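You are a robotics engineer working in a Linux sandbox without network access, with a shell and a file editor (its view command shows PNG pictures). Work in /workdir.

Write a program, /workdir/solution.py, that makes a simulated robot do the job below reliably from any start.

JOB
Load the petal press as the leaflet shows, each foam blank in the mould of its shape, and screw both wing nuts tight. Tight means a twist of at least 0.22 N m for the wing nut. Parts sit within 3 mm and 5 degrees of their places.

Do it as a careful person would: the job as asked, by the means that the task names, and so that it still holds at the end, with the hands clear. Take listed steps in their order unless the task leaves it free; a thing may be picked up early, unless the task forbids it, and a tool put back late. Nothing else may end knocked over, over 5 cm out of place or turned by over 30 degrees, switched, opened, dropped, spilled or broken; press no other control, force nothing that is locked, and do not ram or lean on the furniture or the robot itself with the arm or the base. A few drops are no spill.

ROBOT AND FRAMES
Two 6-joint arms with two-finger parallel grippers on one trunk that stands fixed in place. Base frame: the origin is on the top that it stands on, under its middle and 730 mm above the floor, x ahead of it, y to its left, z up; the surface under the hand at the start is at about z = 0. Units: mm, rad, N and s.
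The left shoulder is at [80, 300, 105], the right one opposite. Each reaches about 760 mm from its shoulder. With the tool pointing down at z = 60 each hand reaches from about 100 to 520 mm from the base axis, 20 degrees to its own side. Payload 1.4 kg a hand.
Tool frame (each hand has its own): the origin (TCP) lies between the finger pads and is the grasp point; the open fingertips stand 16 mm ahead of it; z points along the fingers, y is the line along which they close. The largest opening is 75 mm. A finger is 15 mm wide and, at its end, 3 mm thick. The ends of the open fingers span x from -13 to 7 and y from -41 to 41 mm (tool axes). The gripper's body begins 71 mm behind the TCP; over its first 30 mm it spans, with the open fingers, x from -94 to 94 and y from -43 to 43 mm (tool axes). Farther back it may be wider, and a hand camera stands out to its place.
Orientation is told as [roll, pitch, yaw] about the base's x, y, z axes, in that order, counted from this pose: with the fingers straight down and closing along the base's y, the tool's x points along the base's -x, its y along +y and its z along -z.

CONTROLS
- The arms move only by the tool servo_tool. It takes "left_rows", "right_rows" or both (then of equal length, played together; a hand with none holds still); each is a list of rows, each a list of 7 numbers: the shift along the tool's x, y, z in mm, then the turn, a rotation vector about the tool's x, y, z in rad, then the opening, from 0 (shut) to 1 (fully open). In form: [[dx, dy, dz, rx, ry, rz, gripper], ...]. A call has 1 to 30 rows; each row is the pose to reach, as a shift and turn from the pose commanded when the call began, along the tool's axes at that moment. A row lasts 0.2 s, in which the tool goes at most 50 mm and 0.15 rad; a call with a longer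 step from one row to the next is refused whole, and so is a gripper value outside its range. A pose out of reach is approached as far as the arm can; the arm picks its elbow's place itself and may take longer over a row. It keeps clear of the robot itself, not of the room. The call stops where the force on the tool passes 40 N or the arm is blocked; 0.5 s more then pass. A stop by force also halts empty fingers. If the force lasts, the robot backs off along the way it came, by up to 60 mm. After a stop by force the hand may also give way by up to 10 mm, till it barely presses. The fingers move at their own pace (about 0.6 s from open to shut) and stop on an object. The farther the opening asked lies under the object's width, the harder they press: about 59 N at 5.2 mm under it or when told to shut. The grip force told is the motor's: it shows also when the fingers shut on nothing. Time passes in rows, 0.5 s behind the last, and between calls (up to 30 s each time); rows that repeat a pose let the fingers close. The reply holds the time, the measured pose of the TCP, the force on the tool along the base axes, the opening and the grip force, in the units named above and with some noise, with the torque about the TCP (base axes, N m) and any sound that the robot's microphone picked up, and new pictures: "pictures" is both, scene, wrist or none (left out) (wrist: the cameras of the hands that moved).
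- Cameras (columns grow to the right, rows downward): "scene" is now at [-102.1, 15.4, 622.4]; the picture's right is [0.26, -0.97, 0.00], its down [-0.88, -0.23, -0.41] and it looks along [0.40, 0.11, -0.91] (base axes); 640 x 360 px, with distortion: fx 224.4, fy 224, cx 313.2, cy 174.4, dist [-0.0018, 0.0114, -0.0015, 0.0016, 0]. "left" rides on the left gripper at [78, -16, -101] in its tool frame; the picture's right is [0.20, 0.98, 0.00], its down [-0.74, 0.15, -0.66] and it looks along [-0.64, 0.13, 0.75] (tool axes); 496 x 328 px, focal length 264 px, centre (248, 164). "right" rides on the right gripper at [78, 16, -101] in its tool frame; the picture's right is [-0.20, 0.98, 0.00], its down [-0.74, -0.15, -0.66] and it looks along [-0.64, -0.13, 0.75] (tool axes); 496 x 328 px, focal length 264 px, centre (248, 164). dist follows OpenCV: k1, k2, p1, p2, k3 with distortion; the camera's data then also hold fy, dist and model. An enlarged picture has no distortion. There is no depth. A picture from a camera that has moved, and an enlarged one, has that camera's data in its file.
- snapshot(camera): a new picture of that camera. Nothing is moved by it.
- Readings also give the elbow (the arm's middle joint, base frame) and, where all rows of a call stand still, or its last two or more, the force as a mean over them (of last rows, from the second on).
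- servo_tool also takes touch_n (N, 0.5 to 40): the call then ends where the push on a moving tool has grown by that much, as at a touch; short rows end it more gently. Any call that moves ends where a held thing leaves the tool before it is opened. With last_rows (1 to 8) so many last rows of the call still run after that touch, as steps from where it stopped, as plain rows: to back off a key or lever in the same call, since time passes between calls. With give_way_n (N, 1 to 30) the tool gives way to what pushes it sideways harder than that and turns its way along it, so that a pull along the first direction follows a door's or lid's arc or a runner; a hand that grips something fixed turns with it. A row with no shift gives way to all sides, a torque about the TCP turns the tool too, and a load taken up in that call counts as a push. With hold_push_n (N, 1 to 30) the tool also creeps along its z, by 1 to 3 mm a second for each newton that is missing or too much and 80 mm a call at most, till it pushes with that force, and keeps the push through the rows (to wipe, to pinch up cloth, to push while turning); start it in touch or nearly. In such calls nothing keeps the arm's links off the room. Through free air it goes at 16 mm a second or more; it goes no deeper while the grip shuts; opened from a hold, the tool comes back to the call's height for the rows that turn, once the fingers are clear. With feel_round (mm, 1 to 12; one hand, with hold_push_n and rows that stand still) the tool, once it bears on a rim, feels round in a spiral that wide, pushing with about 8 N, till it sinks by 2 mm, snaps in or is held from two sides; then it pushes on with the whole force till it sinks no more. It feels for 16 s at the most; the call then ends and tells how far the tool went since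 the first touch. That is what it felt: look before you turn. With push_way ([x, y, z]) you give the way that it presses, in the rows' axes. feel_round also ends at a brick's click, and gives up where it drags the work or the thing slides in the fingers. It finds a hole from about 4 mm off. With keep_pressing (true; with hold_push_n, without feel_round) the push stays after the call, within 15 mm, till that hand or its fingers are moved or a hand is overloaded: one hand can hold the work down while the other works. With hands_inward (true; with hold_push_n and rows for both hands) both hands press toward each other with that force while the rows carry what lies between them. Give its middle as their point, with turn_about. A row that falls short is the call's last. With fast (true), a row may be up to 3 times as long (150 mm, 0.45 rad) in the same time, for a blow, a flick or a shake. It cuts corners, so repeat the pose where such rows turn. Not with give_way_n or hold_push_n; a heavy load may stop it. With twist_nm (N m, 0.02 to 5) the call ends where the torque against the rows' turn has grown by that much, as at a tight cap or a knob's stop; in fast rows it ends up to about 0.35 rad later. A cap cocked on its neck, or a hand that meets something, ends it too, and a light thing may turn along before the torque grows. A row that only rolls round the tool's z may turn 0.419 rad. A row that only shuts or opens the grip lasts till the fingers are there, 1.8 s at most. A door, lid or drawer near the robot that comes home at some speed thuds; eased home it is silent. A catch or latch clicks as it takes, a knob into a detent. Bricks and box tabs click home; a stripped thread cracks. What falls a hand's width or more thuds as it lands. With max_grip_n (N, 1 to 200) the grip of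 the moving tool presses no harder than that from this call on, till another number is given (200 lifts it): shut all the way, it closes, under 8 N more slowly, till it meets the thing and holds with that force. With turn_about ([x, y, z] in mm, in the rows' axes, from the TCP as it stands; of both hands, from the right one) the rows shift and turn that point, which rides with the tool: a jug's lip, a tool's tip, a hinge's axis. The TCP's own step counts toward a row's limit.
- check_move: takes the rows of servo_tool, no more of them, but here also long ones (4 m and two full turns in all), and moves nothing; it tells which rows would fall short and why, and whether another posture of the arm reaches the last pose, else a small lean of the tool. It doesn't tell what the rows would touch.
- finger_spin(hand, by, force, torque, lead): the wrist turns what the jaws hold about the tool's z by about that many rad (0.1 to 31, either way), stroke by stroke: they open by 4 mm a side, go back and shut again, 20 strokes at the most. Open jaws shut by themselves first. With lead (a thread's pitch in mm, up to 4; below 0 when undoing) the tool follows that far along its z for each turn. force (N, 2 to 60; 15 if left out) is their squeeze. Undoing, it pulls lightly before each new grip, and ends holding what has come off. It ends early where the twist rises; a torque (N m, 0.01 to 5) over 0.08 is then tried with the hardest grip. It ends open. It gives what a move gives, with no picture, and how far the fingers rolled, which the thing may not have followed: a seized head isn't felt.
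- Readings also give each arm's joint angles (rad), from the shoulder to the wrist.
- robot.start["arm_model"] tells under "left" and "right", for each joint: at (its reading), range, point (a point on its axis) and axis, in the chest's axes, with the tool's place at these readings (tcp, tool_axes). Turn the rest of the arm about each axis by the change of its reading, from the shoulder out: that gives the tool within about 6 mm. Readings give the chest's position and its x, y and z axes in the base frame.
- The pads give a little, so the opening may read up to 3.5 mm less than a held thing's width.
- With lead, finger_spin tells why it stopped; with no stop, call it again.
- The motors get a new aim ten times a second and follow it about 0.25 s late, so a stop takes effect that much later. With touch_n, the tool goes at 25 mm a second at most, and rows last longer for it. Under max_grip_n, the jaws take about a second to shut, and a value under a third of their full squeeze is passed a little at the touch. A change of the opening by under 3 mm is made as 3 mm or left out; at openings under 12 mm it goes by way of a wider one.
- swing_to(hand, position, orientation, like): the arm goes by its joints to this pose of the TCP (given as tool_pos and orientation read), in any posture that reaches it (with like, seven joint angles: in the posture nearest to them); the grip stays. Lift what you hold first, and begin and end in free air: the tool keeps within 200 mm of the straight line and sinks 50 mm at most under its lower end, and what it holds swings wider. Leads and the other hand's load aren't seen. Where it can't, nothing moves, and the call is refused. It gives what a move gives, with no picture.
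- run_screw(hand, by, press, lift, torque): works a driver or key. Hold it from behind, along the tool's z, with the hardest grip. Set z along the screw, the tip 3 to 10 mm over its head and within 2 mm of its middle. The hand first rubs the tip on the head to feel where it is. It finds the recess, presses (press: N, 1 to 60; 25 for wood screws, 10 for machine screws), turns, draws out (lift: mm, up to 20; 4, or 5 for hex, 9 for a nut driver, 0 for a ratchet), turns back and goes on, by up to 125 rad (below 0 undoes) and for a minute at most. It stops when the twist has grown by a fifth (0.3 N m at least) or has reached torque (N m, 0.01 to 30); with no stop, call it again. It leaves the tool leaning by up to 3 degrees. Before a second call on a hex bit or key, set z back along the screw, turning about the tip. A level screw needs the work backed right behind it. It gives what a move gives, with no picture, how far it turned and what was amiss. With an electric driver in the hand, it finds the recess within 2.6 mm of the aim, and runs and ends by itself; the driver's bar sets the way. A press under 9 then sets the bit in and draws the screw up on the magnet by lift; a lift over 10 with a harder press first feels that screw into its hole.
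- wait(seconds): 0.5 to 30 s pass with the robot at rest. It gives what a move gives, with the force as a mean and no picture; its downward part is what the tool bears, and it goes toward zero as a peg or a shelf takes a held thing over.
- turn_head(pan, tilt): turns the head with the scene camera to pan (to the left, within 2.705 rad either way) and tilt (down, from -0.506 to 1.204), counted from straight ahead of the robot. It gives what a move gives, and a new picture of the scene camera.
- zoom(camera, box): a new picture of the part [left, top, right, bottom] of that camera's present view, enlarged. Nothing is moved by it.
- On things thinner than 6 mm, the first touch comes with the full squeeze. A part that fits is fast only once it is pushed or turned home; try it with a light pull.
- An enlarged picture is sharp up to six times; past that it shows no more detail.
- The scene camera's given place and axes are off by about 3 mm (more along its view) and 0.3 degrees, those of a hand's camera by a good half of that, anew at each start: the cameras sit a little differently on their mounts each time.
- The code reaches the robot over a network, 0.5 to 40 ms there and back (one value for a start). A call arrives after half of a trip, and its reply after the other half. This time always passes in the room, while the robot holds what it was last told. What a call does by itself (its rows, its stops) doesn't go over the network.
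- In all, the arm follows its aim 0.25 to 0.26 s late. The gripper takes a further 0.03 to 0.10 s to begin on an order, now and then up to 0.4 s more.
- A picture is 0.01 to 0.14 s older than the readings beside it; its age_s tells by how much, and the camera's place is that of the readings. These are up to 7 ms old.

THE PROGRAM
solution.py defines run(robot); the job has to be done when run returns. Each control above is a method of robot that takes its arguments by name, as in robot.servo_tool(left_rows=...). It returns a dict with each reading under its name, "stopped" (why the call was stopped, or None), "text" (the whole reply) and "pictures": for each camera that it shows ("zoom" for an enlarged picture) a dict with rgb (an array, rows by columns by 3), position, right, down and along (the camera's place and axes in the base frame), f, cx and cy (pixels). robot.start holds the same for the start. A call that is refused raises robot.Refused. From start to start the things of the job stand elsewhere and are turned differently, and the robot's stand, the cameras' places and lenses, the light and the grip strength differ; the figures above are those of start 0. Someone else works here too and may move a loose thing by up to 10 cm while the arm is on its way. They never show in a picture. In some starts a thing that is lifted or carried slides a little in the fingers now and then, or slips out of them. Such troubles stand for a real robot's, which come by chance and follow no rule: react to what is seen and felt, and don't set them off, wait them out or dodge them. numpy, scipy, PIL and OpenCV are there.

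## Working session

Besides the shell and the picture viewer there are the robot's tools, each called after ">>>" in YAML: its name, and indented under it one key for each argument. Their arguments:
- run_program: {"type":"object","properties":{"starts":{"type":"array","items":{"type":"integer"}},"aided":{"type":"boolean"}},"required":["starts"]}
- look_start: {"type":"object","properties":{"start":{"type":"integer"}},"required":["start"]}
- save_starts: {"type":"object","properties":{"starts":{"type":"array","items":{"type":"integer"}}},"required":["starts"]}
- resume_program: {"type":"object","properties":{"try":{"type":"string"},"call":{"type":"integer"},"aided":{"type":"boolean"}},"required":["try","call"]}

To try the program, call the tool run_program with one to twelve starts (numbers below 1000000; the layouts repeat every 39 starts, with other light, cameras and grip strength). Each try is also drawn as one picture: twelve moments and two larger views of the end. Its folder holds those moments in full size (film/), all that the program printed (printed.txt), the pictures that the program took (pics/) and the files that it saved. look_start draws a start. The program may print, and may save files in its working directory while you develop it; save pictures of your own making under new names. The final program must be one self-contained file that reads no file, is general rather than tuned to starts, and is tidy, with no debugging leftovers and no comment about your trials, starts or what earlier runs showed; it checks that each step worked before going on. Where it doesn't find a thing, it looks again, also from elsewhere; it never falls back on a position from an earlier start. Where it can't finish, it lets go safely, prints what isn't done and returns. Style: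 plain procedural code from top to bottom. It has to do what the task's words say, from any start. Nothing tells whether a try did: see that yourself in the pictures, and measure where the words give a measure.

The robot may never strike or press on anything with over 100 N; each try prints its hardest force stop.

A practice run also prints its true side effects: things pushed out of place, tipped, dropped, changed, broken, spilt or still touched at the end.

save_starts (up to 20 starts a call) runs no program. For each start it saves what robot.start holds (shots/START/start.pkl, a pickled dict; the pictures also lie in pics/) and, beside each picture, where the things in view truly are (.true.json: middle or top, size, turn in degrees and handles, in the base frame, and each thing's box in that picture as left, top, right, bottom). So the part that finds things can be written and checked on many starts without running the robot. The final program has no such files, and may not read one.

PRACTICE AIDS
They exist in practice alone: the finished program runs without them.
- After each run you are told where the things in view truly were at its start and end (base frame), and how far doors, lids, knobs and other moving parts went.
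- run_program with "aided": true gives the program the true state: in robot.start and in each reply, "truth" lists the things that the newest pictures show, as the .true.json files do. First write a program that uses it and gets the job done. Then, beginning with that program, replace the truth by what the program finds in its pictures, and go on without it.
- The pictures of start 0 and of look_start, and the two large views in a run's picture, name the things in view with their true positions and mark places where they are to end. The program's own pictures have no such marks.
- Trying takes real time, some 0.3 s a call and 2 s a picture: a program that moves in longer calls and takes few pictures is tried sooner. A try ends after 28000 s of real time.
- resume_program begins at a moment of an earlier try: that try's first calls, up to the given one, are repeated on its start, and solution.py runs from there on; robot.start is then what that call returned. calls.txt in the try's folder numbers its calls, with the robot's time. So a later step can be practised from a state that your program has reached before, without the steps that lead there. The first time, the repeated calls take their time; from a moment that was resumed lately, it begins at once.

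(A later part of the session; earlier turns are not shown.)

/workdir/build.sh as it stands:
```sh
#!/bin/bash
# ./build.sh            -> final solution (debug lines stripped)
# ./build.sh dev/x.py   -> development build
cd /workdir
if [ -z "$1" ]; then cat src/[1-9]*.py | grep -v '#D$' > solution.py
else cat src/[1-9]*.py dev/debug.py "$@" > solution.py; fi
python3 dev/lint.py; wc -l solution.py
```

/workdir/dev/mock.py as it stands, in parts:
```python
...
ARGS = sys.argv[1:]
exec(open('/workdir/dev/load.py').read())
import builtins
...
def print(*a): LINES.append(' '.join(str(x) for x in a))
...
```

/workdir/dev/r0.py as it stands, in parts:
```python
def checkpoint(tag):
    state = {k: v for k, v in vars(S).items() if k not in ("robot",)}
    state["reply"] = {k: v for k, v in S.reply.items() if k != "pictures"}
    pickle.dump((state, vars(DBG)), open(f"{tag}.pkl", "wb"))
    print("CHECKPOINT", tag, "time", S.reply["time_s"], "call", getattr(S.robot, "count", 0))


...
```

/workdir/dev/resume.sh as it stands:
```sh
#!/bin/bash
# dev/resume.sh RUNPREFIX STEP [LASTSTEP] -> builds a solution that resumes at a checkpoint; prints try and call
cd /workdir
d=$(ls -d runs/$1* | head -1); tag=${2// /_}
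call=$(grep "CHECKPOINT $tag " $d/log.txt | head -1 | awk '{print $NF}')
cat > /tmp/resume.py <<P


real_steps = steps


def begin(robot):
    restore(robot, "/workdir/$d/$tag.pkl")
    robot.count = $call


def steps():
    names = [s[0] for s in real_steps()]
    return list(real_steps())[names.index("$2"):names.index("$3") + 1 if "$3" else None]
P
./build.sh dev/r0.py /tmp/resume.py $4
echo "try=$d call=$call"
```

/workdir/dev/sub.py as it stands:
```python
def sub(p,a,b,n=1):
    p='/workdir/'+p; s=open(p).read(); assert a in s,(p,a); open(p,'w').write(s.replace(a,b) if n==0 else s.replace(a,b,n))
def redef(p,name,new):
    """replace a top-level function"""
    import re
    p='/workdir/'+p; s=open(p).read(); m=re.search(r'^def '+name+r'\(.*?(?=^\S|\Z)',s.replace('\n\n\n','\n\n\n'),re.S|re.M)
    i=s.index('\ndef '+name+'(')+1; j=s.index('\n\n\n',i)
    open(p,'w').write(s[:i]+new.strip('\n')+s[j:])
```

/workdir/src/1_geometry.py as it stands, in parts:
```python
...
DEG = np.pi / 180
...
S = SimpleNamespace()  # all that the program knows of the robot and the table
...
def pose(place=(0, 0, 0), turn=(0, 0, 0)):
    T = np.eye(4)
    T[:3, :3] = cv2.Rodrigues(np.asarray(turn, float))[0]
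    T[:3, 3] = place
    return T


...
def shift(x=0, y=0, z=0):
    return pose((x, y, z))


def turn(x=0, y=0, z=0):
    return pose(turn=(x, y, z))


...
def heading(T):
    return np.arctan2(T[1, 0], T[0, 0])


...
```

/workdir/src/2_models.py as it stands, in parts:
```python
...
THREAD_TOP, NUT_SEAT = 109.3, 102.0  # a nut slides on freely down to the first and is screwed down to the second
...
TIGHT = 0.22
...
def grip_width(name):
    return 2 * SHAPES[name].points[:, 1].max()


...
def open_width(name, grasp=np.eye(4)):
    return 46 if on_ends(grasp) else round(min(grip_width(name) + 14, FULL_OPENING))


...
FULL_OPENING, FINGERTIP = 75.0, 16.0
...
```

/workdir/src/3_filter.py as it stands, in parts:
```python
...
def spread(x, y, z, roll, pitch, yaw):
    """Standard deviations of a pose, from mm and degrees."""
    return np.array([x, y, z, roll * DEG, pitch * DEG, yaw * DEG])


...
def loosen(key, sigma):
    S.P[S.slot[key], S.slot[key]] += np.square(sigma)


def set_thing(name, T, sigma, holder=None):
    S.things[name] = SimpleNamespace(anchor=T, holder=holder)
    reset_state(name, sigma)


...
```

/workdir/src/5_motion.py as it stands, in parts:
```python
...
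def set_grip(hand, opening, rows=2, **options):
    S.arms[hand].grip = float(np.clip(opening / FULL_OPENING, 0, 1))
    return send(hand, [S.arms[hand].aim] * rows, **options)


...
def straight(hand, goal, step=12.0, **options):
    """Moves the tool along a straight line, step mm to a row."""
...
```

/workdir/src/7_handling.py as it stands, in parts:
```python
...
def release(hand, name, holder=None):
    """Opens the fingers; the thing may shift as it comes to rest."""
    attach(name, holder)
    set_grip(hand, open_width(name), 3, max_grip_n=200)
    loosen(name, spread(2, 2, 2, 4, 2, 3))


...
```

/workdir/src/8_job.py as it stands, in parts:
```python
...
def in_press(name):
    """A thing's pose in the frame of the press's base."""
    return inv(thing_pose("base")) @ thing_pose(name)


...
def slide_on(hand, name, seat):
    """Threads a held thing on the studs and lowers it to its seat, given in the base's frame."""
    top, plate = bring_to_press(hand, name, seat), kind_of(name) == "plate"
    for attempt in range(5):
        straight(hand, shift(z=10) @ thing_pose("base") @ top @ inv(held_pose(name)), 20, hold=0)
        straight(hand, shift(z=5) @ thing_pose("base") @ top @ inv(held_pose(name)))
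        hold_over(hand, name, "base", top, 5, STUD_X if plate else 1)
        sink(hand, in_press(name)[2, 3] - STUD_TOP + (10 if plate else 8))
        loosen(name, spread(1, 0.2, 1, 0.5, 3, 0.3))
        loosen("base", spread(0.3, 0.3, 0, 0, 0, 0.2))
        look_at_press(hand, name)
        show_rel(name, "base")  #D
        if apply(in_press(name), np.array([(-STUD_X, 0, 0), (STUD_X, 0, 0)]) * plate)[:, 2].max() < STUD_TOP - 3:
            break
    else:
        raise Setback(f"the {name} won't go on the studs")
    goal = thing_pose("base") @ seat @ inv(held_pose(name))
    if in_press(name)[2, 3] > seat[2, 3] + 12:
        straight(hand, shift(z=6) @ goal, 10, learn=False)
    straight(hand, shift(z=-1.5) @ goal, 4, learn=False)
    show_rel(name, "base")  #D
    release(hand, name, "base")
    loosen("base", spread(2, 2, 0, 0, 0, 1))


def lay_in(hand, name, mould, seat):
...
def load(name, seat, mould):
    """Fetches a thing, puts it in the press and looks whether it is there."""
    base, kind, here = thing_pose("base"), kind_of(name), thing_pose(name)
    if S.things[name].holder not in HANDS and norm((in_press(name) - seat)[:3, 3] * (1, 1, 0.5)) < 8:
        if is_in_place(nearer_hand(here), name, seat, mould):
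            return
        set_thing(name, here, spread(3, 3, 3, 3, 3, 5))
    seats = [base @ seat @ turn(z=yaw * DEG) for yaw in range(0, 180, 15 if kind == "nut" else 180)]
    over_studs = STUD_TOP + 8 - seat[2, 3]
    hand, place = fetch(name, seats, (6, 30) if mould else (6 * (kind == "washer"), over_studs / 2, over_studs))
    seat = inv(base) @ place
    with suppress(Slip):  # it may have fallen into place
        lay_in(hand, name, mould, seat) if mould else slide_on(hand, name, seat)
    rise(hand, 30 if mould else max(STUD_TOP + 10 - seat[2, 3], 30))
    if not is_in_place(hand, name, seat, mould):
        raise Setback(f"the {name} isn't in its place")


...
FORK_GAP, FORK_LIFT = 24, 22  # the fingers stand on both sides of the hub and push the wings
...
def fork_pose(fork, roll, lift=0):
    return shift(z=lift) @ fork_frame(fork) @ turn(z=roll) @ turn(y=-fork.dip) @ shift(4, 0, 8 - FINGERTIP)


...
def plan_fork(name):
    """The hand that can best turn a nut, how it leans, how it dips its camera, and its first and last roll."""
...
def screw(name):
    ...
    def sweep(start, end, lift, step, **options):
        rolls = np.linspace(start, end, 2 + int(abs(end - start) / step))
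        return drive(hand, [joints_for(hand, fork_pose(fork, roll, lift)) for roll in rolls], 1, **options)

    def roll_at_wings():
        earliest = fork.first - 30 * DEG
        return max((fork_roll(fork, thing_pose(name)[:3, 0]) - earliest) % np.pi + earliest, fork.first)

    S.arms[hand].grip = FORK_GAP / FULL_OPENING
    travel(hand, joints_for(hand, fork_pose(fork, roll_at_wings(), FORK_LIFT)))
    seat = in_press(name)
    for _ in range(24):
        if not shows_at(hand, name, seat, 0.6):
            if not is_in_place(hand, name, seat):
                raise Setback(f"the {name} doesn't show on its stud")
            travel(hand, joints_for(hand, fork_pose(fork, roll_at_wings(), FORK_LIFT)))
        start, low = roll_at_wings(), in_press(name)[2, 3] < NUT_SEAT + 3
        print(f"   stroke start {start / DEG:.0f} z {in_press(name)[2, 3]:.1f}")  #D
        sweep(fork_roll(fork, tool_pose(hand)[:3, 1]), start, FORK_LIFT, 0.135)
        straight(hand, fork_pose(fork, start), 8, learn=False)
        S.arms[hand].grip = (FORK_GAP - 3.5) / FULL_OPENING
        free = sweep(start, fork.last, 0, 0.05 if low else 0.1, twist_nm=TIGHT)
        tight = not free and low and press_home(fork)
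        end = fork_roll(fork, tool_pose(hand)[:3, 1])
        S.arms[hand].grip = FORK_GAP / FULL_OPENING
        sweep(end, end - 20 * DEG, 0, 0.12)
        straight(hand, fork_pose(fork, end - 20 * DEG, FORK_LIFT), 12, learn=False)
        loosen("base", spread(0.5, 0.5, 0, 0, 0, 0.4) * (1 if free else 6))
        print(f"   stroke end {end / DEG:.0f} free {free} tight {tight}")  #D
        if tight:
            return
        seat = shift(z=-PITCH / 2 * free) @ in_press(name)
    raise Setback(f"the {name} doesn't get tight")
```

```bash
cd /workdir && n=$(grep -n "twist -74" runs/050_start45/log.txt | cut -d: -f1); sed -n "$((n-22)),$((n+14))p" runs/050_start45/log.txt | cut -c1-190; grep -n " 109[0-9]\.\| 110[0-4]\." runs/050_start45/calls.txt | cut -c1-200 | head -20
```

```text
   stroke end 95 free True tight False
   fit#305 left base: q=0.77 n=21 chi=0.0 d=[ 0.08 -0.2   0.03 -0.    0.01  0.03]
   fit#306 left nut 1: q=0.77 n=133 chi=0.4 d=[ 0.02 -0.16  0.35 -0.07 -0.41 -0.84]
   REL nut 1 on base [ 69.98   0.05 104.75   0.     0.42  19.35]
   stroke start -112 z 104.8
   stroke end 96 free True tight False
   fit#307 left base: q=0.79 n=20 chi=0.0 d=[ 0.1  -0.08  0.02 -0.   -0.    0.  ]
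   fit#308 left nut 1: q=0.75 n=134 chi=0.3 d=[ 0.09 -0.22  0.22 -0.04 -0.47  0.54]
   REL nut 1 on base [ 69.9    0.08 104.22  -0.04   0.47  19.86]
   stroke start -112 z 104.2
   stroke end 95 free True tight False
   fit#309 left base: q=0.78 n=20 chi=0.0 d=[-0.24  0.09 -0.04  0.    0.02  0.03]
   fit#310 left nut 1: q=0.73 n=135 chi=0.2 d=[ 0.01 -0.17  0.11 -0.06 -0.33  0.57]
   REL nut 1 on base [ 69.96   0.08 103.64  -0.     0.33  20.42]
   stroke start -112 z 103.6
   stroke end 93 free True tight False
   fit#311 left base: q=0.77 n=21 chi=0.1 d=[ 0.37 -0.05  0.05 -0.01 -0.03 -0.04]
   fit#312 left nut 1: q=0.74 n=104 chi=0.9 d=[ 0.17 -0.03  0.11 -0.04 -0.68  5.79]
   REL nut 1 on base [ 69.88  -0.04 103.07  -0.08   0.67  26.2 ]
   stroke start -112 z 103.1
   STOPPED stopped in row 13 (left hand): the held thing left the tool; the commanded pose is now the measured one
   STOPPED stopped in row 6 (left hand): the torque grew by the amount asked; the commanded pose is now the measured one
   twist -74 t=1091 F=[ 5.5 -0.4  1.5] M=[-0.03  0.05 -0.08] w=21.0 g=0.1
   twist -73 t=1092 F=[-4.1  1.1 -3. ] M=[-0.06 -0.04  0.03] w=21.0 g=0.0
   twist -71 t=1093 F=[-1.6  0.7 -1.9] M=[ 0.04 -0.03  0.06] w=21.0 g=0.1
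   twist -70 t=1095 F=[-5.4  1.1 -2.8] M=[ 0.01 -0.01  0.06] w=21.0 g=0.8
   twist -68 t=1096 F=[ 5.5 -0.9  1.9] M=[0.01 0.06 0.08] w=21.0 g=0.1
   twist -67 t=1097 F=[-3.   0.8 -1.5] M=[0.01 0.03 0.06] w=21.0 g=0.0
   twist -65 t=1099 F=[-3.5  1.7  0.5] M=[0.05 0.04 0.06] w=21.0 g=1.0
   STOPPED stopped in row 1 (left hand): the held thing left the tool; the commanded pose is now the measured one
   twist -64 t=1102 F=[1.7 1.1 1.2] M=[-0.08 -0.06  0.91] w=18.2 g=43.3
   stroke end -67 free False tight True
CHECKPOINT nut_2 time 1105.1 call 737
STEP nut 2
   plan nut 2: 8 ways from 0.5, direct inf, relay inf
   way right [ 13.14   8.21  -6.5  -51.05 -92.1   92.1 ]
   travel left legs=1 checks=1 margin=-0 least 10 ends 8 30
726:726 1090.7 s servo_tool
727:727 1092.1 s servo_tool
728:728 1093.4 s servo_tool
729:729 1094.7 s servo_tool
730:730 1096.1 s servo_tool
731:731 1097.4 s servo_tool
732:732 1099.3 s servo_tool
733:733 1099.9 s servo_tool
734:734 1100.6 s swing_to
735:735 1102.2 s servo_tool
736:736 1103.8 s servo_tool
```

```bash
cd /workdir && cat > /tmp/ed10.py <<'E'
import sys; sys.path.insert(0,'/workdir/dev')
from sub import *
sub('src/8_job.py','''        S.arms[hand].grip = (FORK_GAP - 3.5) / FULL_OPENING
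        free = sweep(start, fork.last, 0, 0.05 if low else 0.1, twist_nm=TIGHT)
''','''        set_grip(hand, 0 if low else FORK_GAP - 3.5)  # a loose fork would ride over the wings of a stiff nut
        free = sweep(start, fork.last, 0, 0.06 if low else 0.1, twist_nm=TIGHT)
''')
sub('src/8_job.py','''        S.arms[hand].grip = FORK_GAP / FULL_OPENING
        sweep(end, end - 20 * DEG, 0, 0.12)
        straight(hand, fork_pose(fork, end - 20 * DEG, FORK_LIFT), 12, learn=False)
        loosen("base", spread(0.5, 0.5, 0, 0, 0, 0.4) * (1 if free else 6))
''','''        set_grip(hand, FORK_GAP)
        sweep(end, end - 15 * DEG, 0, 0.12)
        straight(hand, fork_pose(fork, end - 15 * DEG, FORK_LIFT), 12, learn=False)
        loosen("base", spread(0.5, 0.5, 0, 0, 0, 0.4) * (6 if low else 1))
''')
sub('src/8_job.py','''        print(f"   stroke end {end / DEG:.0f} free {free} tight {tight}")  #D
''','''        print(f"   stroke end {end / DEG:.0f} free {free} tight {tight}")  #D
        if in_press(name)[2, 3] > NUT_SEAT + 3: checkpoint("stroke")  #D
''')
sub('src/8_job.py','''    release(hand, name, "base")
    if S.arms[hand].opening < open_width(name) - 4:''','''    release(hand, name, "base")
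    for opening in (0.8 * grip_width(name), open_width(name)):  # tucks in an edge that has stayed on the rim
        set_grip(hand, opening, 3)
    if S.arms[hand].opening < open_width(name) - 4:''')
sub('src/8_job.py','''        set_thing(name, here, spread(3, 3, 3, 3, 3, 5))
''','''        set_thing(name, pose((*here[:2, 3], (base @ seat)[2, 3]), (0, 0, heading(here))), spread(3, 3, 1.5, 1, 1, 5))
''')
E
python3 /tmp/ed10.py && grep -n "CHECKPOINT nut_1" runs/050_start44/log.txt && dev/resume.sh 050_start44 "nut 1" "nut 1"
```

```text
719:CHECKPOINT nut_1 time 693.6 call 541
2132 solution.py
try=runs/050_start44 call=541
```

```bash
cd /workdir && cat > /tmp/ed11.py <<'E'
import sys; sys.path.insert(0,'/workdir/dev')
from sub import *
sub('src/8_job.py','''        set_thing(name, pose((*here[:2, 3], (base @ seat)[2, 3]), (0, 0, heading(here))), spread(3, 3, 1.5, 1, 1, 5))
''','''        if mould:  # a blank that has missed the hollow lies on the mould's top
            set_thing(name, shift(*here[:2, 3], (base @ seat)[2, 3]) @ turn(z=heading(here)), spread(3, 3, 1, 1, 1, 5))
        else:
            set_thing(name, here, spread(3, 3, 3, 3, 3, 5))
''')
E
python3 /tmp/ed11.py && dev/resume.sh 050_start44 "nut 1" "nut 1"
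```

```text
2135 solution.py
try=runs/050_start44 call=541
```

>>> resume_program:
  try: "runs/050_start44"
  call: 541
  aided: true

```text
start 44: the program ran to its end; ended at 1157 s after 212 calls; force stops 0; side effects: none; picture: runs/051_start44/film.png
truly, at the start (base frame, mm): press base middle [402.0, 188.0, 59.0], turned 120.0 degrees; petal mould middle [364.0, 551.0, 12.0], turned -93.0 degrees; leaf blank middle [354.0, 389.0, 16.0], turned -93.0 degrees; mould cover middle [526.0, -174.0, 12.0], turned -169.0 degrees; petal mould middle [508.0, 588.0, 12.0], turned -68.0 degrees; lily blank middle [459.0, 383.0, 16.0], turned -93.0 degrees; mould cover middle [353.0, -195.0, 12.0], turned 57.0 degrees; petal mould middle [208.0, 572.0, 12.0], turned -93.0 degrees; tulip blank middle [250.0, 395.0, 16.0], turned -93.0 degrees; mould cover middle [202.0, -201.0, 11.0], turned -101.0 degrees; clamp bar middle [440.0, 5.0, 13.0], turned 0.0 degrees; washer middle [315.0, 35.0, 15.0], turned 90.0 degrees; washer middle [315.0, -27.0, 15.0], turned 90.0 degrees; wing nut middle [142.0, 45.0, 9.0], turned 57.0 degrees; wing nut middle [91.0, -64.0, 9.0], turned 168.0 degrees; parts board middle [360.0, 489.0, 7.0], turned -93.0 degrees
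truly, at the end (base frame, mm): press base middle [402.0, 188.0, 59.0], turned 120.0 degrees; petal mould middle [403.0, 188.0, 20.0], turned 120.0 degrees; mould cover middle [401.0, 188.0, 32.0], turned 120.0 degrees; petal mould middle [402.0, 188.0, 44.0], turned 120.0 degrees; mould cover middle [402.0, 188.0, 56.0], turned -60.0 degrees; petal mould middle [402.0, 189.0, 68.0], turned 120.0 degrees; mould cover middle [402.0, 189.0, 80.0], turned -60.0 degrees; clamp bar middle [401.0, 188.0, 93.0], turned -60.0 degrees; washer middle [367.0, 248.0, 101.0], turned 60.0 degrees; washer middle [437.0, 128.0, 100.0], turned -23.0 degrees; wing nut middle [437.0, 127.0, 112.0], turned 45.0 degrees; wing nut middle [91.0, -64.0, 9.0], turned 168.0 degrees
The press is loaded and both wing nuts are tight.
```

```bash
cd /workdir; d=$(ls -d runs/051*); grep "fork\|twist\|stroke start\|TRUTH press\|STOPPED\|REL nut" $d/log.txt | cut -c1-110 | tail -75 | awk '{ if ($1=="twist") printf "%s:%s ", $2, $(NF-2); else print "\n" $0 }' | grep -v '^$'
```

```text
   REL nut 1 on base [ 66.71   1.29 141.13   0.56  -0.07 -29.58]
   REL nut 1 on base [ 70.1   -0.47 122.41  -0.17  -0.43 -29.9 ]
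   REL nut 1 on base [ 70.6    0.21 113.36  -1.13   0.37 -29.85]
   REL nut 1 on base [ 70.6    0.21 113.36  -1.13   0.37 -29.85]
   REL nut 1 on base [ 70.7    0.4  112.91   0.44  -0.34 -29.94]
   REL nut 1 on base [ 70.02   0.14 109.44  -0.1   -0.38 -29.82]
   fork 2.5 ('left', array([  10.,    0., -112.,   96.]))
   REL nut 1 on base [ 70.1   -0.11 109.44  -0.15   0.07 -29.79]
   stroke start -25 z 109.3
   REL nut 1 on base [ 69.8    0.21 108.81   0.05   0.08  62.9 ]
   stroke start -112 z 108.8
   REL nut 1 on base [ 69.96  -0.01 108.38  -0.03   0.13  60.4 ]
   stroke start -112 z 108.4
   REL nut 1 on base [ 69.92   0.11 107.92  -0.03   0.33  61.34]
   stroke start -112 z 107.9
   REL nut 1 on base [ 69.95  -0.05 107.46   0.03   0.17  61.54]
   stroke start -112 z 107.5
   REL nut 1 on base [ 69.91  -0.05 106.98   0.05   0.37  61.78]
   stroke start -112 z 107.0
   REL nut 1 on base [ 69.95   0.07 106.47   0.06   0.4   61.08]
   stroke start -112 z 106.5
   REL nut 1 on base [ 70.05   0.27 105.98  -0.12   0.47  60.98]
   stroke start -112 z 106.0
   REL nut 1 on base [ 70.02   0.1  105.49   0.13   0.26  62.23]
   stroke start -112 z 105.5
   REL nut 1 on base [ 69.96   0.02 104.95   0.27   0.55  62.15]
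   stroke start -112 z 105.0
   REL nut 1 on base [ 70.03   0.07 104.42   0.     0.42  49.1 ]
   stroke start -103 z 104.4
   REL nut 1 on base [ 69.97   0.08 103.84   0.04   0.26  11.79]
   stroke start -66 z 103.8
   REL nut 1 on base [ 69.98  -0.03 103.28  -0.25   0.14  30.98]
   stroke start -85 z 103.3
   REL nut 1 on base [ 70.02  -0.11 102.71   0.15   0.88  54.07]
   stroke start -108 z 102.7
   STOPPED stopped in row 4 (left hand): the torque grew by the amount asked; the commanded pose is now the me
-46:0.22] -44:0.34] -43:0.63] -41:0.66] -40:0.79] 
```

```bash
cd /workdir && sed -i '/checkpoint("stroke")/d' src/8_job.py && cat > dev/noscrew.py <<'E'


def screw(name):
    plan_fork(name)
E
./build.sh dev/r0.py dev/noscrew.py
```

```text
2125 solution.py
```

>>> run_program:
  starts: [46,47,48,49]
  aided: true

```text
start 46: the program ran to its end; ended at 893 s after 648 calls; force stops 0; side effects: none; picture: runs/052_start46/film.png
truly, at the start (base frame, mm): press base middle [400.0, 187.0, 59.0], turned 106.0 degrees; petal mould middle [362.0, 647.0, 12.0], turned -120.0 degrees; leaf blank middle [375.0, 385.0, 16.0], turned -90.0 degrees; mould cover middle [491.0, -184.0, 12.0], turned -79.0 degrees; petal mould middle [539.0, 504.0, 12.0], turned -178.0 degrees; lily blank middle [480.0, 385.0, 16.0], turned -90.0 degrees; mould cover middle [370.0, -142.0, 12.0], turned 83.0 degrees; petal mould middle [208.0, 518.0, 12.0], turned 59.0 degrees; tulip blank middle [270.0, 385.0, 16.0], turned -90.0 degrees; mould cover middle [232.0, -146.0, 12.0], turned 33.0 degrees; clamp bar middle [440.0, 5.0, 13.0], turned 0.0 degrees; washer middle [315.0, 35.0, 15.0], turned 90.0 degrees; washer middle [315.0, -27.0, 15.0],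 turned 90.0 degrees; wing nut middle [160.0, 34.0, 9.0], turned -135.0 degrees; wing nut middle [232.0, -44.0, 15.0], turned -36.0 degrees; parts board middle [375.0, 485.0, 7.0], turned -90.0 degrees
truly, at the end (base frame, mm): press base middle [400.0, 187.0, 59.0], turned 106.0 degrees; petal mould middle [399.0, 187.0, 20.0], turned 106.0 degrees; mould cover middle [399.0, 187.0, 32.0], turned 106.0 degrees; petal mould middle [399.0, 188.0, 44.0], turned 106.0 degrees; mould cover middle [400.0, 188.0, 56.0], turned 106.0 degrees; petal mould middle [400.0, 186.0, 68.0], turned -74.0 degrees; mould cover middle [400.0, 187.0, 80.0], turned 106.0 degrees; clamp bar middle [399.0, 187.0, 93.0], turned -74.0 degrees; washer middle [420.0, 119.0, 101.0], turned 165.0 degrees; washer middle [380.0, 254.0, 101.0], turned 143.0 degrees; wing nut middle [381.0, 254.0, 120.0], turned -59.0 degrees; wing nut middle [419.0, 120.0, 120.0], turned -73.0 degrees
! setback: the nut 1 isn't where it was
The press is loaded and both wing nuts are tight.

start 47: the program ran to its end; ended at 871 s after 633 calls; force stops 0; side effects: none; picture: runs/052_start47/film.png
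truly, at the start (base frame, mm): press base middle [259.0, 135.0, 59.0], turned -83.0 degrees; petal mould middle [302.0, 509.0, 12.0], turned -93.0 degrees; leaf blank middle [295.0, 347.0, 16.0], turned -93.0 degrees; mould cover middle [487.0, -219.0, 12.0], turned 169.0 degrees; petal mould middle [410.0, 573.0, 12.0], turned -79.0 degrees; lily blank middle [400.0, 343.0, 16.0], turned -93.0 degrees; mould cover middle [325.0, -207.0, 12.0], turned -90.0 degrees; petal mould middle [116.0, 538.0, 10.0], turned 45.0 degrees; tulip blank middle [190.0, 352.0, 16.0], turned -93.0 degrees; mould cover middle [154.0, -242.0, 10.0], turned 92.0 degrees; clamp bar middle [410.0, 58.0, 11.0], turned 95.0 degrees; washer middle [265.0, -15.0, 15.0], turned 90.0 degrees; washer middle [265.0, -77.0, 15.0], turned 90.0 degrees; wing nut middle [210.0, -100.0, 15.0], turned 73.0 degrees; wing nut middle [91.0, -12.0, 9.0], turned -157.0 degrees; parts board middle [325.0, -145.0, 7.0], turned -90.0 degrees
truly, at the end (base frame, mm): press base middle [259.0, 135.0, 59.0], turned -83.0 degrees; petal mould middle [259.0, 136.0, 20.0], turned 96.0 degrees; mould cover middle [258.0, 136.0, 32.0], turned -83.0 degrees; petal mould middle [259.0, 135.0, 44.0], turned 96.0 degrees; mould cover middle [258.0, 135.0, 56.0], turned -83.0 degrees; petal mould middle [258.0, 135.0, 68.0], turned -83.0 degrees; mould cover middle [258.0, 135.0, 80.0], turned 97.0 degrees; clamp bar middle [258.0, 135.0, 93.0], turned 97.0 degrees; washer middle [250.0, 205.0, 101.0], turned 103.0 degrees; washer middle [267.0, 65.0, 101.0], turned 105.0 degrees; wing nut middle [267.0, 66.0, 120.0], turned -144.0 degrees; wing nut middle [251.0, 205.0, 120.0], turned 52.0 degrees
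The press is loaded and both wing nuts are tight.

start 48: the program ran to its end; ended at 786 s after 601 calls; force stops 0; side effects: none; picture: runs/052_start48/film.png
truly, at the start (base frame, mm): press base middle [287.0, 242.0, 59.0], turned 166.0 degrees; petal mould middle [341.0, 639.0, 12.0], turned 87.0 degrees; leaf blank middle [294.0, 427.0, 16.0], turned -96.0 degrees; mould cover middle [435.0, -72.0, 12.0], turned 82.0 degrees; petal mould middle [415.0, 578.0, 12.0], turned -96.0 degrees; lily blank middle [399.0, 417.0, 16.0], turned -96.0 degrees; mould cover middle [325.0, -107.0, 12.0], turned -90.0 degrees; petal mould middle [19.0, 483.0, 6.0], turned -108.0 degrees; tulip blank middle [190.0, 437.0, 16.0], turned -96.0 degrees; mould cover middle [188.0, -178.0, 12.0], turned 88.0 degrees; clamp bar middle [385.0, 99.0, 13.0], turned 3.0 degrees; washer middle [265.0, 85.0, 15.0], turned 90.0 degrees; washer middle [265.0, 23.0, 15.0], turned 90.0 degrees; wing nut middle [255.0, -63.0, 15.0], turned -134.0 degrees; wing nut middle [137.0, 59.0, 9.0], turned 9.0 degrees; leaflet middle [593.0, 245.0, 133.0], turned -90.0 degrees
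truly, at the end (base frame, mm): press base middle [287.0, 242.0, 59.0], turned 166.0 degrees; petal mould middle [286.0, 242.0, 20.0], turned -14.0 degrees; mould cover middle [287.0, 242.0, 32.0], turned 166.0 degrees; petal mould middle [286.0, 241.0, 44.0], turned 166.0 degrees; mould cover middle [286.0, 242.0, 56.0], turned -14.0 degrees; petal mould middle [286.0, 243.0, 68.0], turned 166.0 degrees; mould cover middle [286.0, 241.0, 80.0], turned 166.0 degrees; clamp bar middle [286.0, 242.0, 93.0], turned -14.0 degrees; washer middle [218.0, 259.0, 101.0], turned 75.0 degrees; washer middle [354.0, 225.0, 101.0], turned -81.0 degrees; wing nut middle [354.0, 225.0, 120.0], turned -44.0 degrees; wing nut middle [219.0, 259.0, 120.0], turned -75.0 degrees
! setback: the orange mould isn't where it was
The press is loaded and both wing nuts are tight.

start 49: the program ran to its end; ended at 848 s after 625 calls; force stops 0; side effects: none; picture: runs/052_start49/film.png
truly, at the start (base frame, mm): press base middle [273.0, 203.0, 59.0], turned 25.0 degrees; petal mould middle [356.0, 540.0, 12.0], turned -93.0 degrees; leaf blank middle [349.0, 378.0, 16.0], turned -93.0 degrees; mould cover middle [544.0, -172.0, 11.0], turned -116.0 degrees; petal mould middle [508.0, 554.0, 12.0], turned -87.0 degrees; lily blank middle [454.0, 373.0, 16.0], turned -93.0 degrees; mould cover middle [361.0, -252.0, 12.0], turned 102.0 degrees; petal mould middle [243.0, 621.0, 12.0], turned -63.0 degrees; tulip blank middle [244.0, 383.0, 16.0], turned -93.0 degrees; mould cover middle [201.0, -192.0, 11.0], turned -149.0 degrees; clamp bar middle [467.0, 62.0, 13.0], turned 87.0 degrees; washer middle [315.0, 35.0, 15.0], turned 90.0 degrees; washer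 middle [315.0, -27.0, 15.0], turned 90.0 degrees; wing nut middle [125.0, 67.0, 9.0], turned -93.0 degrees; wing nut middle [261.0, -55.0, 15.0], turned -14.0 degrees; parts board middle [353.0, 478.0, 7.0], turned -93.0 degrees
truly, at the end (base frame, mm): press base middle [273.0, 203.0, 59.0], turned 25.0 degrees; petal mould middle [272.0, 203.0, 20.0], turned -155.0 degrees; mould cover middle [272.0, 202.0, 32.0], turned 25.0 degrees; petal mould middle [272.0, 203.0, 44.0], turned -155.0 degrees; mould cover middle [274.0, 202.0, 56.0], turned -155.0 degrees; petal mould middle [273.0, 202.0, 68.0], turned -155.0 degrees; mould cover middle [273.0, 203.0, 80.0], turned 25.0 degrees; clamp bar middle [272.0, 202.0, 93.0], turned -155.0 degrees; washer middle [209.0, 173.0, 101.0], turned 3.0 degrees; washer middle [336.0, 233.0, 101.0], turned -28.0 degrees; wing nut middle [209.0, 173.0, 120.0], turned -124.0 degrees; wing nut middle [336.0, 232.0, 120.0], turned -109.0 degrees
! setback: the nut 1 isn't where it was
! setback: the nut 2 isn't where it was
The press is loaded and both wing nuts are tight.
```

```bash
cd /workdir; python3 dev/sum.py 052; ls -la --time-style=full-iso runs/052_*/{blue_mould.pkl,log.txt} | awk '{print $7,$9}' | sed 's/\.[0-9]* / /'
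```

```text
== 052_start46
  leaf         takes 1 oh ['0.25']
  blue cover   takes 2 align 7
  lily         takes 1 oh ['0.45']
  orange cover takes 1 align 5
  teal mould   takes 1 align 7
  tulip        takes 1 oh ['0.13']
  teal cover   takes 1 align 13
  washer 1     takes 1 low ['219'] align 12
  nut 1        takes 2 low ['237', '238', '239', '252'] ["! setback: the nut 1 isn't where it was"]
  nut 2        takes 2 low ['269']
== 052_start47
  leaf         takes 1 oh ['0.31']
  lily         takes 1 oh ['0.41']
  orange cover takes 1 align 13
  teal mould   takes 1 align 5
  tulip        takes 1 oh ['0.12']
  teal cover   takes 1 align 13 ['SHORT time_s: 486.9 [-81.73  26.97  93.23  21.48   2.8    6.', 'STOPPED None', 'SHORT time_s: 488.5 [-81.55  28.    93.03  21.31   2.62   6.', 'STOPPED None', 'SHORT time_s: 490.0 [-81.5   27.96  95.97  18.07   2.62   6.', 'STOPPED None', 'SHORT time_s: 491.5 [-81.5   28.03  96.05  17.12   2.54   
  bar          takes 1 align 5
  nut 1        takes 2 low ['237', '238', '239']
== 052_start48
  leaf         takes 1 oh ['0.19']
  orange mould takes 1 low ['89'] ["! setback: the orange mould isn't where it was"]
  lily         takes 1 oh ['0.25']
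  tulip        takes 1 oh ['0.11']
  washer 1     takes 1 low ['223']
  nut 1        takes 2 low ['241', '242', '243']
== 052_start49
  leaf         takes 1 oh ['0.38']
  orange mould takes 1 align 5
  lily         takes 1 oh ['0.29']
  orange cover takes 1 align 13
  tulip        takes 1 oh ['0.07']
  washer 1     takes 1 low ['221']
  nut 1        takes 2 low ['239', '243'] ["! setback: the nut 1 isn't where it was"]
  nut 2        takes 2 low ['258'] ["! setback: the nut 2 isn't where it was"]
06:56:01 runs/052_start46/blue_mould.pkl
07:06:59 runs/052_start46/log.txt
06:55:57 runs/052_start47/blue_mould.pkl
07:07:05 runs/052_start47/log.txt
06:56:17 runs/052_start48/blue_mould.pkl
07:05:55 runs/052_start48/log.txt
06:56:07 runs/052_start49/blue_mould.pkl
07:06:31 runs/052_start49/log.txt
```

```bash
cd /workdir && awk '/STEP teal cover/,/STEP bar/' runs/052_start47/log.txt | grep -v "STOPPED None" | cut -c1-150 | head -50; echo ------; awk '/STEP nut 1/,/XXX/' runs/052_start49/log.txt | grep -v "try\|travel" | grep -B8 -A6 "setback" | cut -c1-150
```

```text
STEP teal cover
   plan teal cover: 96 ways from 2.7, direct 5.6, relay inf
   way left [ 59.18   0.   -18.05  -0.   -35.    -0.  ]
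   travel left legs=2 checks=25 margin=-0 least 30 ends 30 26
   fit#168 left teal cover: q=0.88 n=219 chi=13.7 d=[-0.47  1.09  7.4   0.52 -0.31  0.42]
   fit#169 left teal cover: q=0.88 n=219 chi=5.7 d=[-0.6   0.44  2.31 -0.1   0.19  0.09]
   SHORT time_s: 486.9 [-81.73  26.97  93.23  21.48   2.8    6.55]
   fit#170 left teal cover: q=0.89 n=219 chi=2.0 d=[-0.32  0.21  0.93 -0.1   0.06  0.03]
   SHORT time_s: 488.5 [-81.55  28.    93.03  21.31   2.62   6.57]
     try [ 1.69 -0.5  20.86 -0.55  0.06  0.11] [-0.    2.63 -0.   -0.64 -0.48 -0.  ] [ 0.06  1.04 -0.02 -0.14 -0.04  0.03]
   SHORT time_s: 490.0 [-81.5   27.96  95.97  18.07   2.62   6.48]
     try [ 1.49  0.07 12.85  0.28  0.19  0.08] [-0.    0.    3.6  -4.75 -0.45 -0.  ] [ 0.07 -0.06  2.97 -4.17 -0.1  -0.02]
   SHORT time_s: 491.5 [-81.5   28.03  96.05  17.12   2.54   6.55]
     try [ 1.44 -1.06  3.92 -1.09  0.04  0.06] [-0.    0.42 -0.    0.18 -0.38 -0.  ] [-0.03  0.02 -0.02  0.05  0.02 -0.02]
   SHORT time_s: 493.0 [-81.5   28.01  96.08  17.11   2.53   6.55]
     try [ 1.45 -0.99  3.82 -1.06  0.04  0.08] [-0.    0.41 -0.    0.17 -0.39 -0.  ] [0. 0. 0. 0. 0. 0.]
   SHORT time_s: 494.4 [-81.48  28.01  96.13  17.06   2.53   6.56]
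     try [ 1.43 -1.    3.83 -1.06  0.04  0.07] [-0.    0.41 -0.    0.17 -0.38 -0.  ] [ 0.04  0.   -0.02  0.02 -0.14  0.03]
   align 4 [ 1.2  -1.05  3.83 -1.06  0.08  0.01]
   SHORT time_s: 496.0 [-81.47  27.94  96.17  17.15   2.04   6.52]
     try [ 1.2  -1.05  1.33 -1.06  0.08  0.01] [-0.    0.   -0.    0.4  -0.32 -0.  ] [ 0.03  0.02 -0.07  0.4  -0.52  0.  ]
     try [-0.52 -0.45  0.9  -0.87  0.52 -0.28] [-0.    0.   -0.    0.18  0.19 -0.  ] [-0.04 -0.04  0.12  0.    0.27 -0.02]
   align 2 [-0.22  0.19  0.52 -0.77  0.44 -0.2 ]
   gripped teal cover: 55.0 of 56.0, 58.2 N
   TRUTH mould cover (153.0, -235.0, 20.0) 91.0 8
   fit#171 left teal cover: q=0.89 n=202 chi=1.3 d=[-0.97  0.01  1.91 -0.21  0.19  0.  ]
   held [-1.04 -0.08 -1.84 -0.35 -0.58  0.03]
   plan teal cover: 96 ways from 2.7, direct 3.9, relay inf
   travel left legs=2 checks=11 margin=-0 least 5 ends 2 22
   TRUTH mould cover (310.0, 146.0, 135.0) 97.0 1
   TRUTH clamp bar (410.0, 59.0, 11.0) 96.0 3
   fit#172 left teal cover: q=0.94 n=202 chi=0.2 d=[-0.11 -0.05  0.08 -0.16  0.06  0.02]
   fit#173 left base: q=0.88 n=92 chi=1.0 d=[-0.36 -1.04 -0.24 -0.15  0.03  0.09]
   fit#174 scene teal cover: q=0.89 n=199 chi=1.7 d=[ 0.57 -0.24  0.41  0.3   0.03  0.03]
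   fit#175 scene base: q=0.69 n=95 chi=0.5 d=[-0.01 -0.25 -0.07  0.04  0.04 -0.01]
   REL teal cover on base [ -5.14  51.99 129.18  -1.18   1.4    0.7 ]
     try [-0.03  0.41 -4.52  0.41  1.18  0.12] [-0.   -1.15 -0.   -0.11 -0.12  0.11] [ 0.24 -1.6  -0.09 -0.   -0.2   0.53]
     try [-0.31  0.12  1.56 -0.01 -0.61 -0.28] [-0.    0.5  -0.   -0.   -0.   -0.33] [ 0.06  1.46  0.05 -0.    0.04 -0.14]
     try [ 0.    0.1  -3.69  0.32  0.83 -0.2 ] [-0.   -0.92 -0.   -0.   -0.   -0.21] [ 0.05 -1.09 -0.07  0.06  0.04 -0.08]
   align 3 [-0.09  0.36  0.24  0.1  -0.15 -0.1 ]
   TRUTH mould cover (259.0, 136.0, 128.0) 96.0 1
   fit#176 left teal cover: q=0.94 n=202 chi=0.1 d=[-0.12  0.01 -0.03 -0.1   0.02  0.02]
   fit#177 left base: q=0.87 n=62 chi=0.5 d=[-0.04 -0.71 -0.19 -0.08  0.01 -0.  ]
   fit#178 scene teal cover: q=0.87 n=197 chi=0.5 d=[ 0.42 -0.05 -0.12  0.   -0.02  0.01]
   fit#179 scene base: q=0.90 n=42 chi=0.1 d=[ 0.04 -0.06 -0.06 -0.    0.01 -0.  ]
   REL teal cover on base [ -0.74   0.11 123.31   0.33   0.08  -0.07]
   off [ 0.58 -0.56  5.31 -0.33 -0.08 -0.07]
     try [ 0.48  0.65  0.31  0.12 -0.32 -0.07] [-0.    0.    0.   -0.   -0.23 -0.18] [ 0.04  0.31  0.05 -0.08 -0.   -0.29]
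     try [ 0.72  0.73 -0.7   0.15  0.05  0.19] [-0.    0.   -0.   -0.   -0.29  0.12] [ 0.   -0.   -0.   -0.04  0.03  0.4 ]
     try [ 0.95  0.75 -0.68  0.17 -0.18 -0.06] [-0.   -0.   -0.    0.14 -0.29 -0.15] [ 0.19  0.23 -0.03  0.33 -0.1   0.01]
------
STEP nut 1
   plan nut 1: 7 ways from 0.7, direct inf, relay inf
   way right [ 15.35  -2.16  -6.5   65.31 -75.13 -75.13]
   fit#239 right nut 1: q=0.32 n=139 chi=0.0 d=[-7.02 -3.1   0.56 -0.24  0.89  0.85]
   TRUTH washer (209.0, 173.0, 101.0) 3.0 0
   candidate nut 1 0.81 [260. -56.] 0
   nut overlap 0.83
   fit#240 right nut 1: q=0.59 n=135 chi=1.0 d=[-1.94 -3.17 -0.81 -4.23 -1.78 -0.14]
! setback: the nut 1 isn't where it was
   plan nut 1: 7 ways from 0.7, direct inf, relay inf
   way right [ 15.35  -2.16  -6.5   65.31 -75.13 -75.13]
   fit#241 right nut 1: q=0.64 n=137 chi=1.3 d=[-0.54  0.51  1.29  0.15  0.35 -0.14]
   fit#242 right nut 1: q=0.61 n=137 chi=0.9 d=[0.09 0.22 0.76 0.04 0.07 0.01]
   fit#243 right nut 1: q=0.54 n=135 chi=0.3 d=[-0.26  0.13  0.08  0.05  0.04  0.05]
   align 3 [ 0.82 -0.34  0.97 -0.38 -0.3   0.08]
--
CHECKPOINT nut_2 time 742.1 call 562
STEP nut 2
   plan nut 2: 11 ways from 0.7, direct inf, relay inf
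   way right [ 15.26  -0.53  -3.81 -77.63 -74.97  62.91]
   fit#258 right nut 2: q=0.30 n=129 chi=0.0 d=[10.04  1.08 -1.37  0.13 -0.17  0.38]
   candidate nut 2 0.84 [118.  68.] 0
   nut overlap 0.67
   fit#259 right nut 2: q=0.64 n=118 chi=3.2 d=[ 1.1  -4.01  0.57 -7.33  2.82 -0.46]
! setback: the nut 2 isn't where it was
   plan nut 2: 11 ways from 0.7, direct inf, relay inf
   way right [ 15.35   2.16  -6.5  -65.31 -75.13  75.13]
   fit#260 right nut 2: q=0.68 n=136 chi=1.3 d=[-0.48 -0.84 -0.87  0.19  0.08 -0.23]
   fit#261 right nut 2: q=0.63 n=134 chi=0.6 d=[ 0.61 -0.88  0.29  0.02  0.16  0.29]
   fit#262 right nut 2: q=0.57 n=133 chi=0.7 d=[-0.27 -0.28  0.3   0.03  0.19 -0.04]
   align 2 [-0.03  0.3  -0.66 -0.62 -0.11 -0.07]
```

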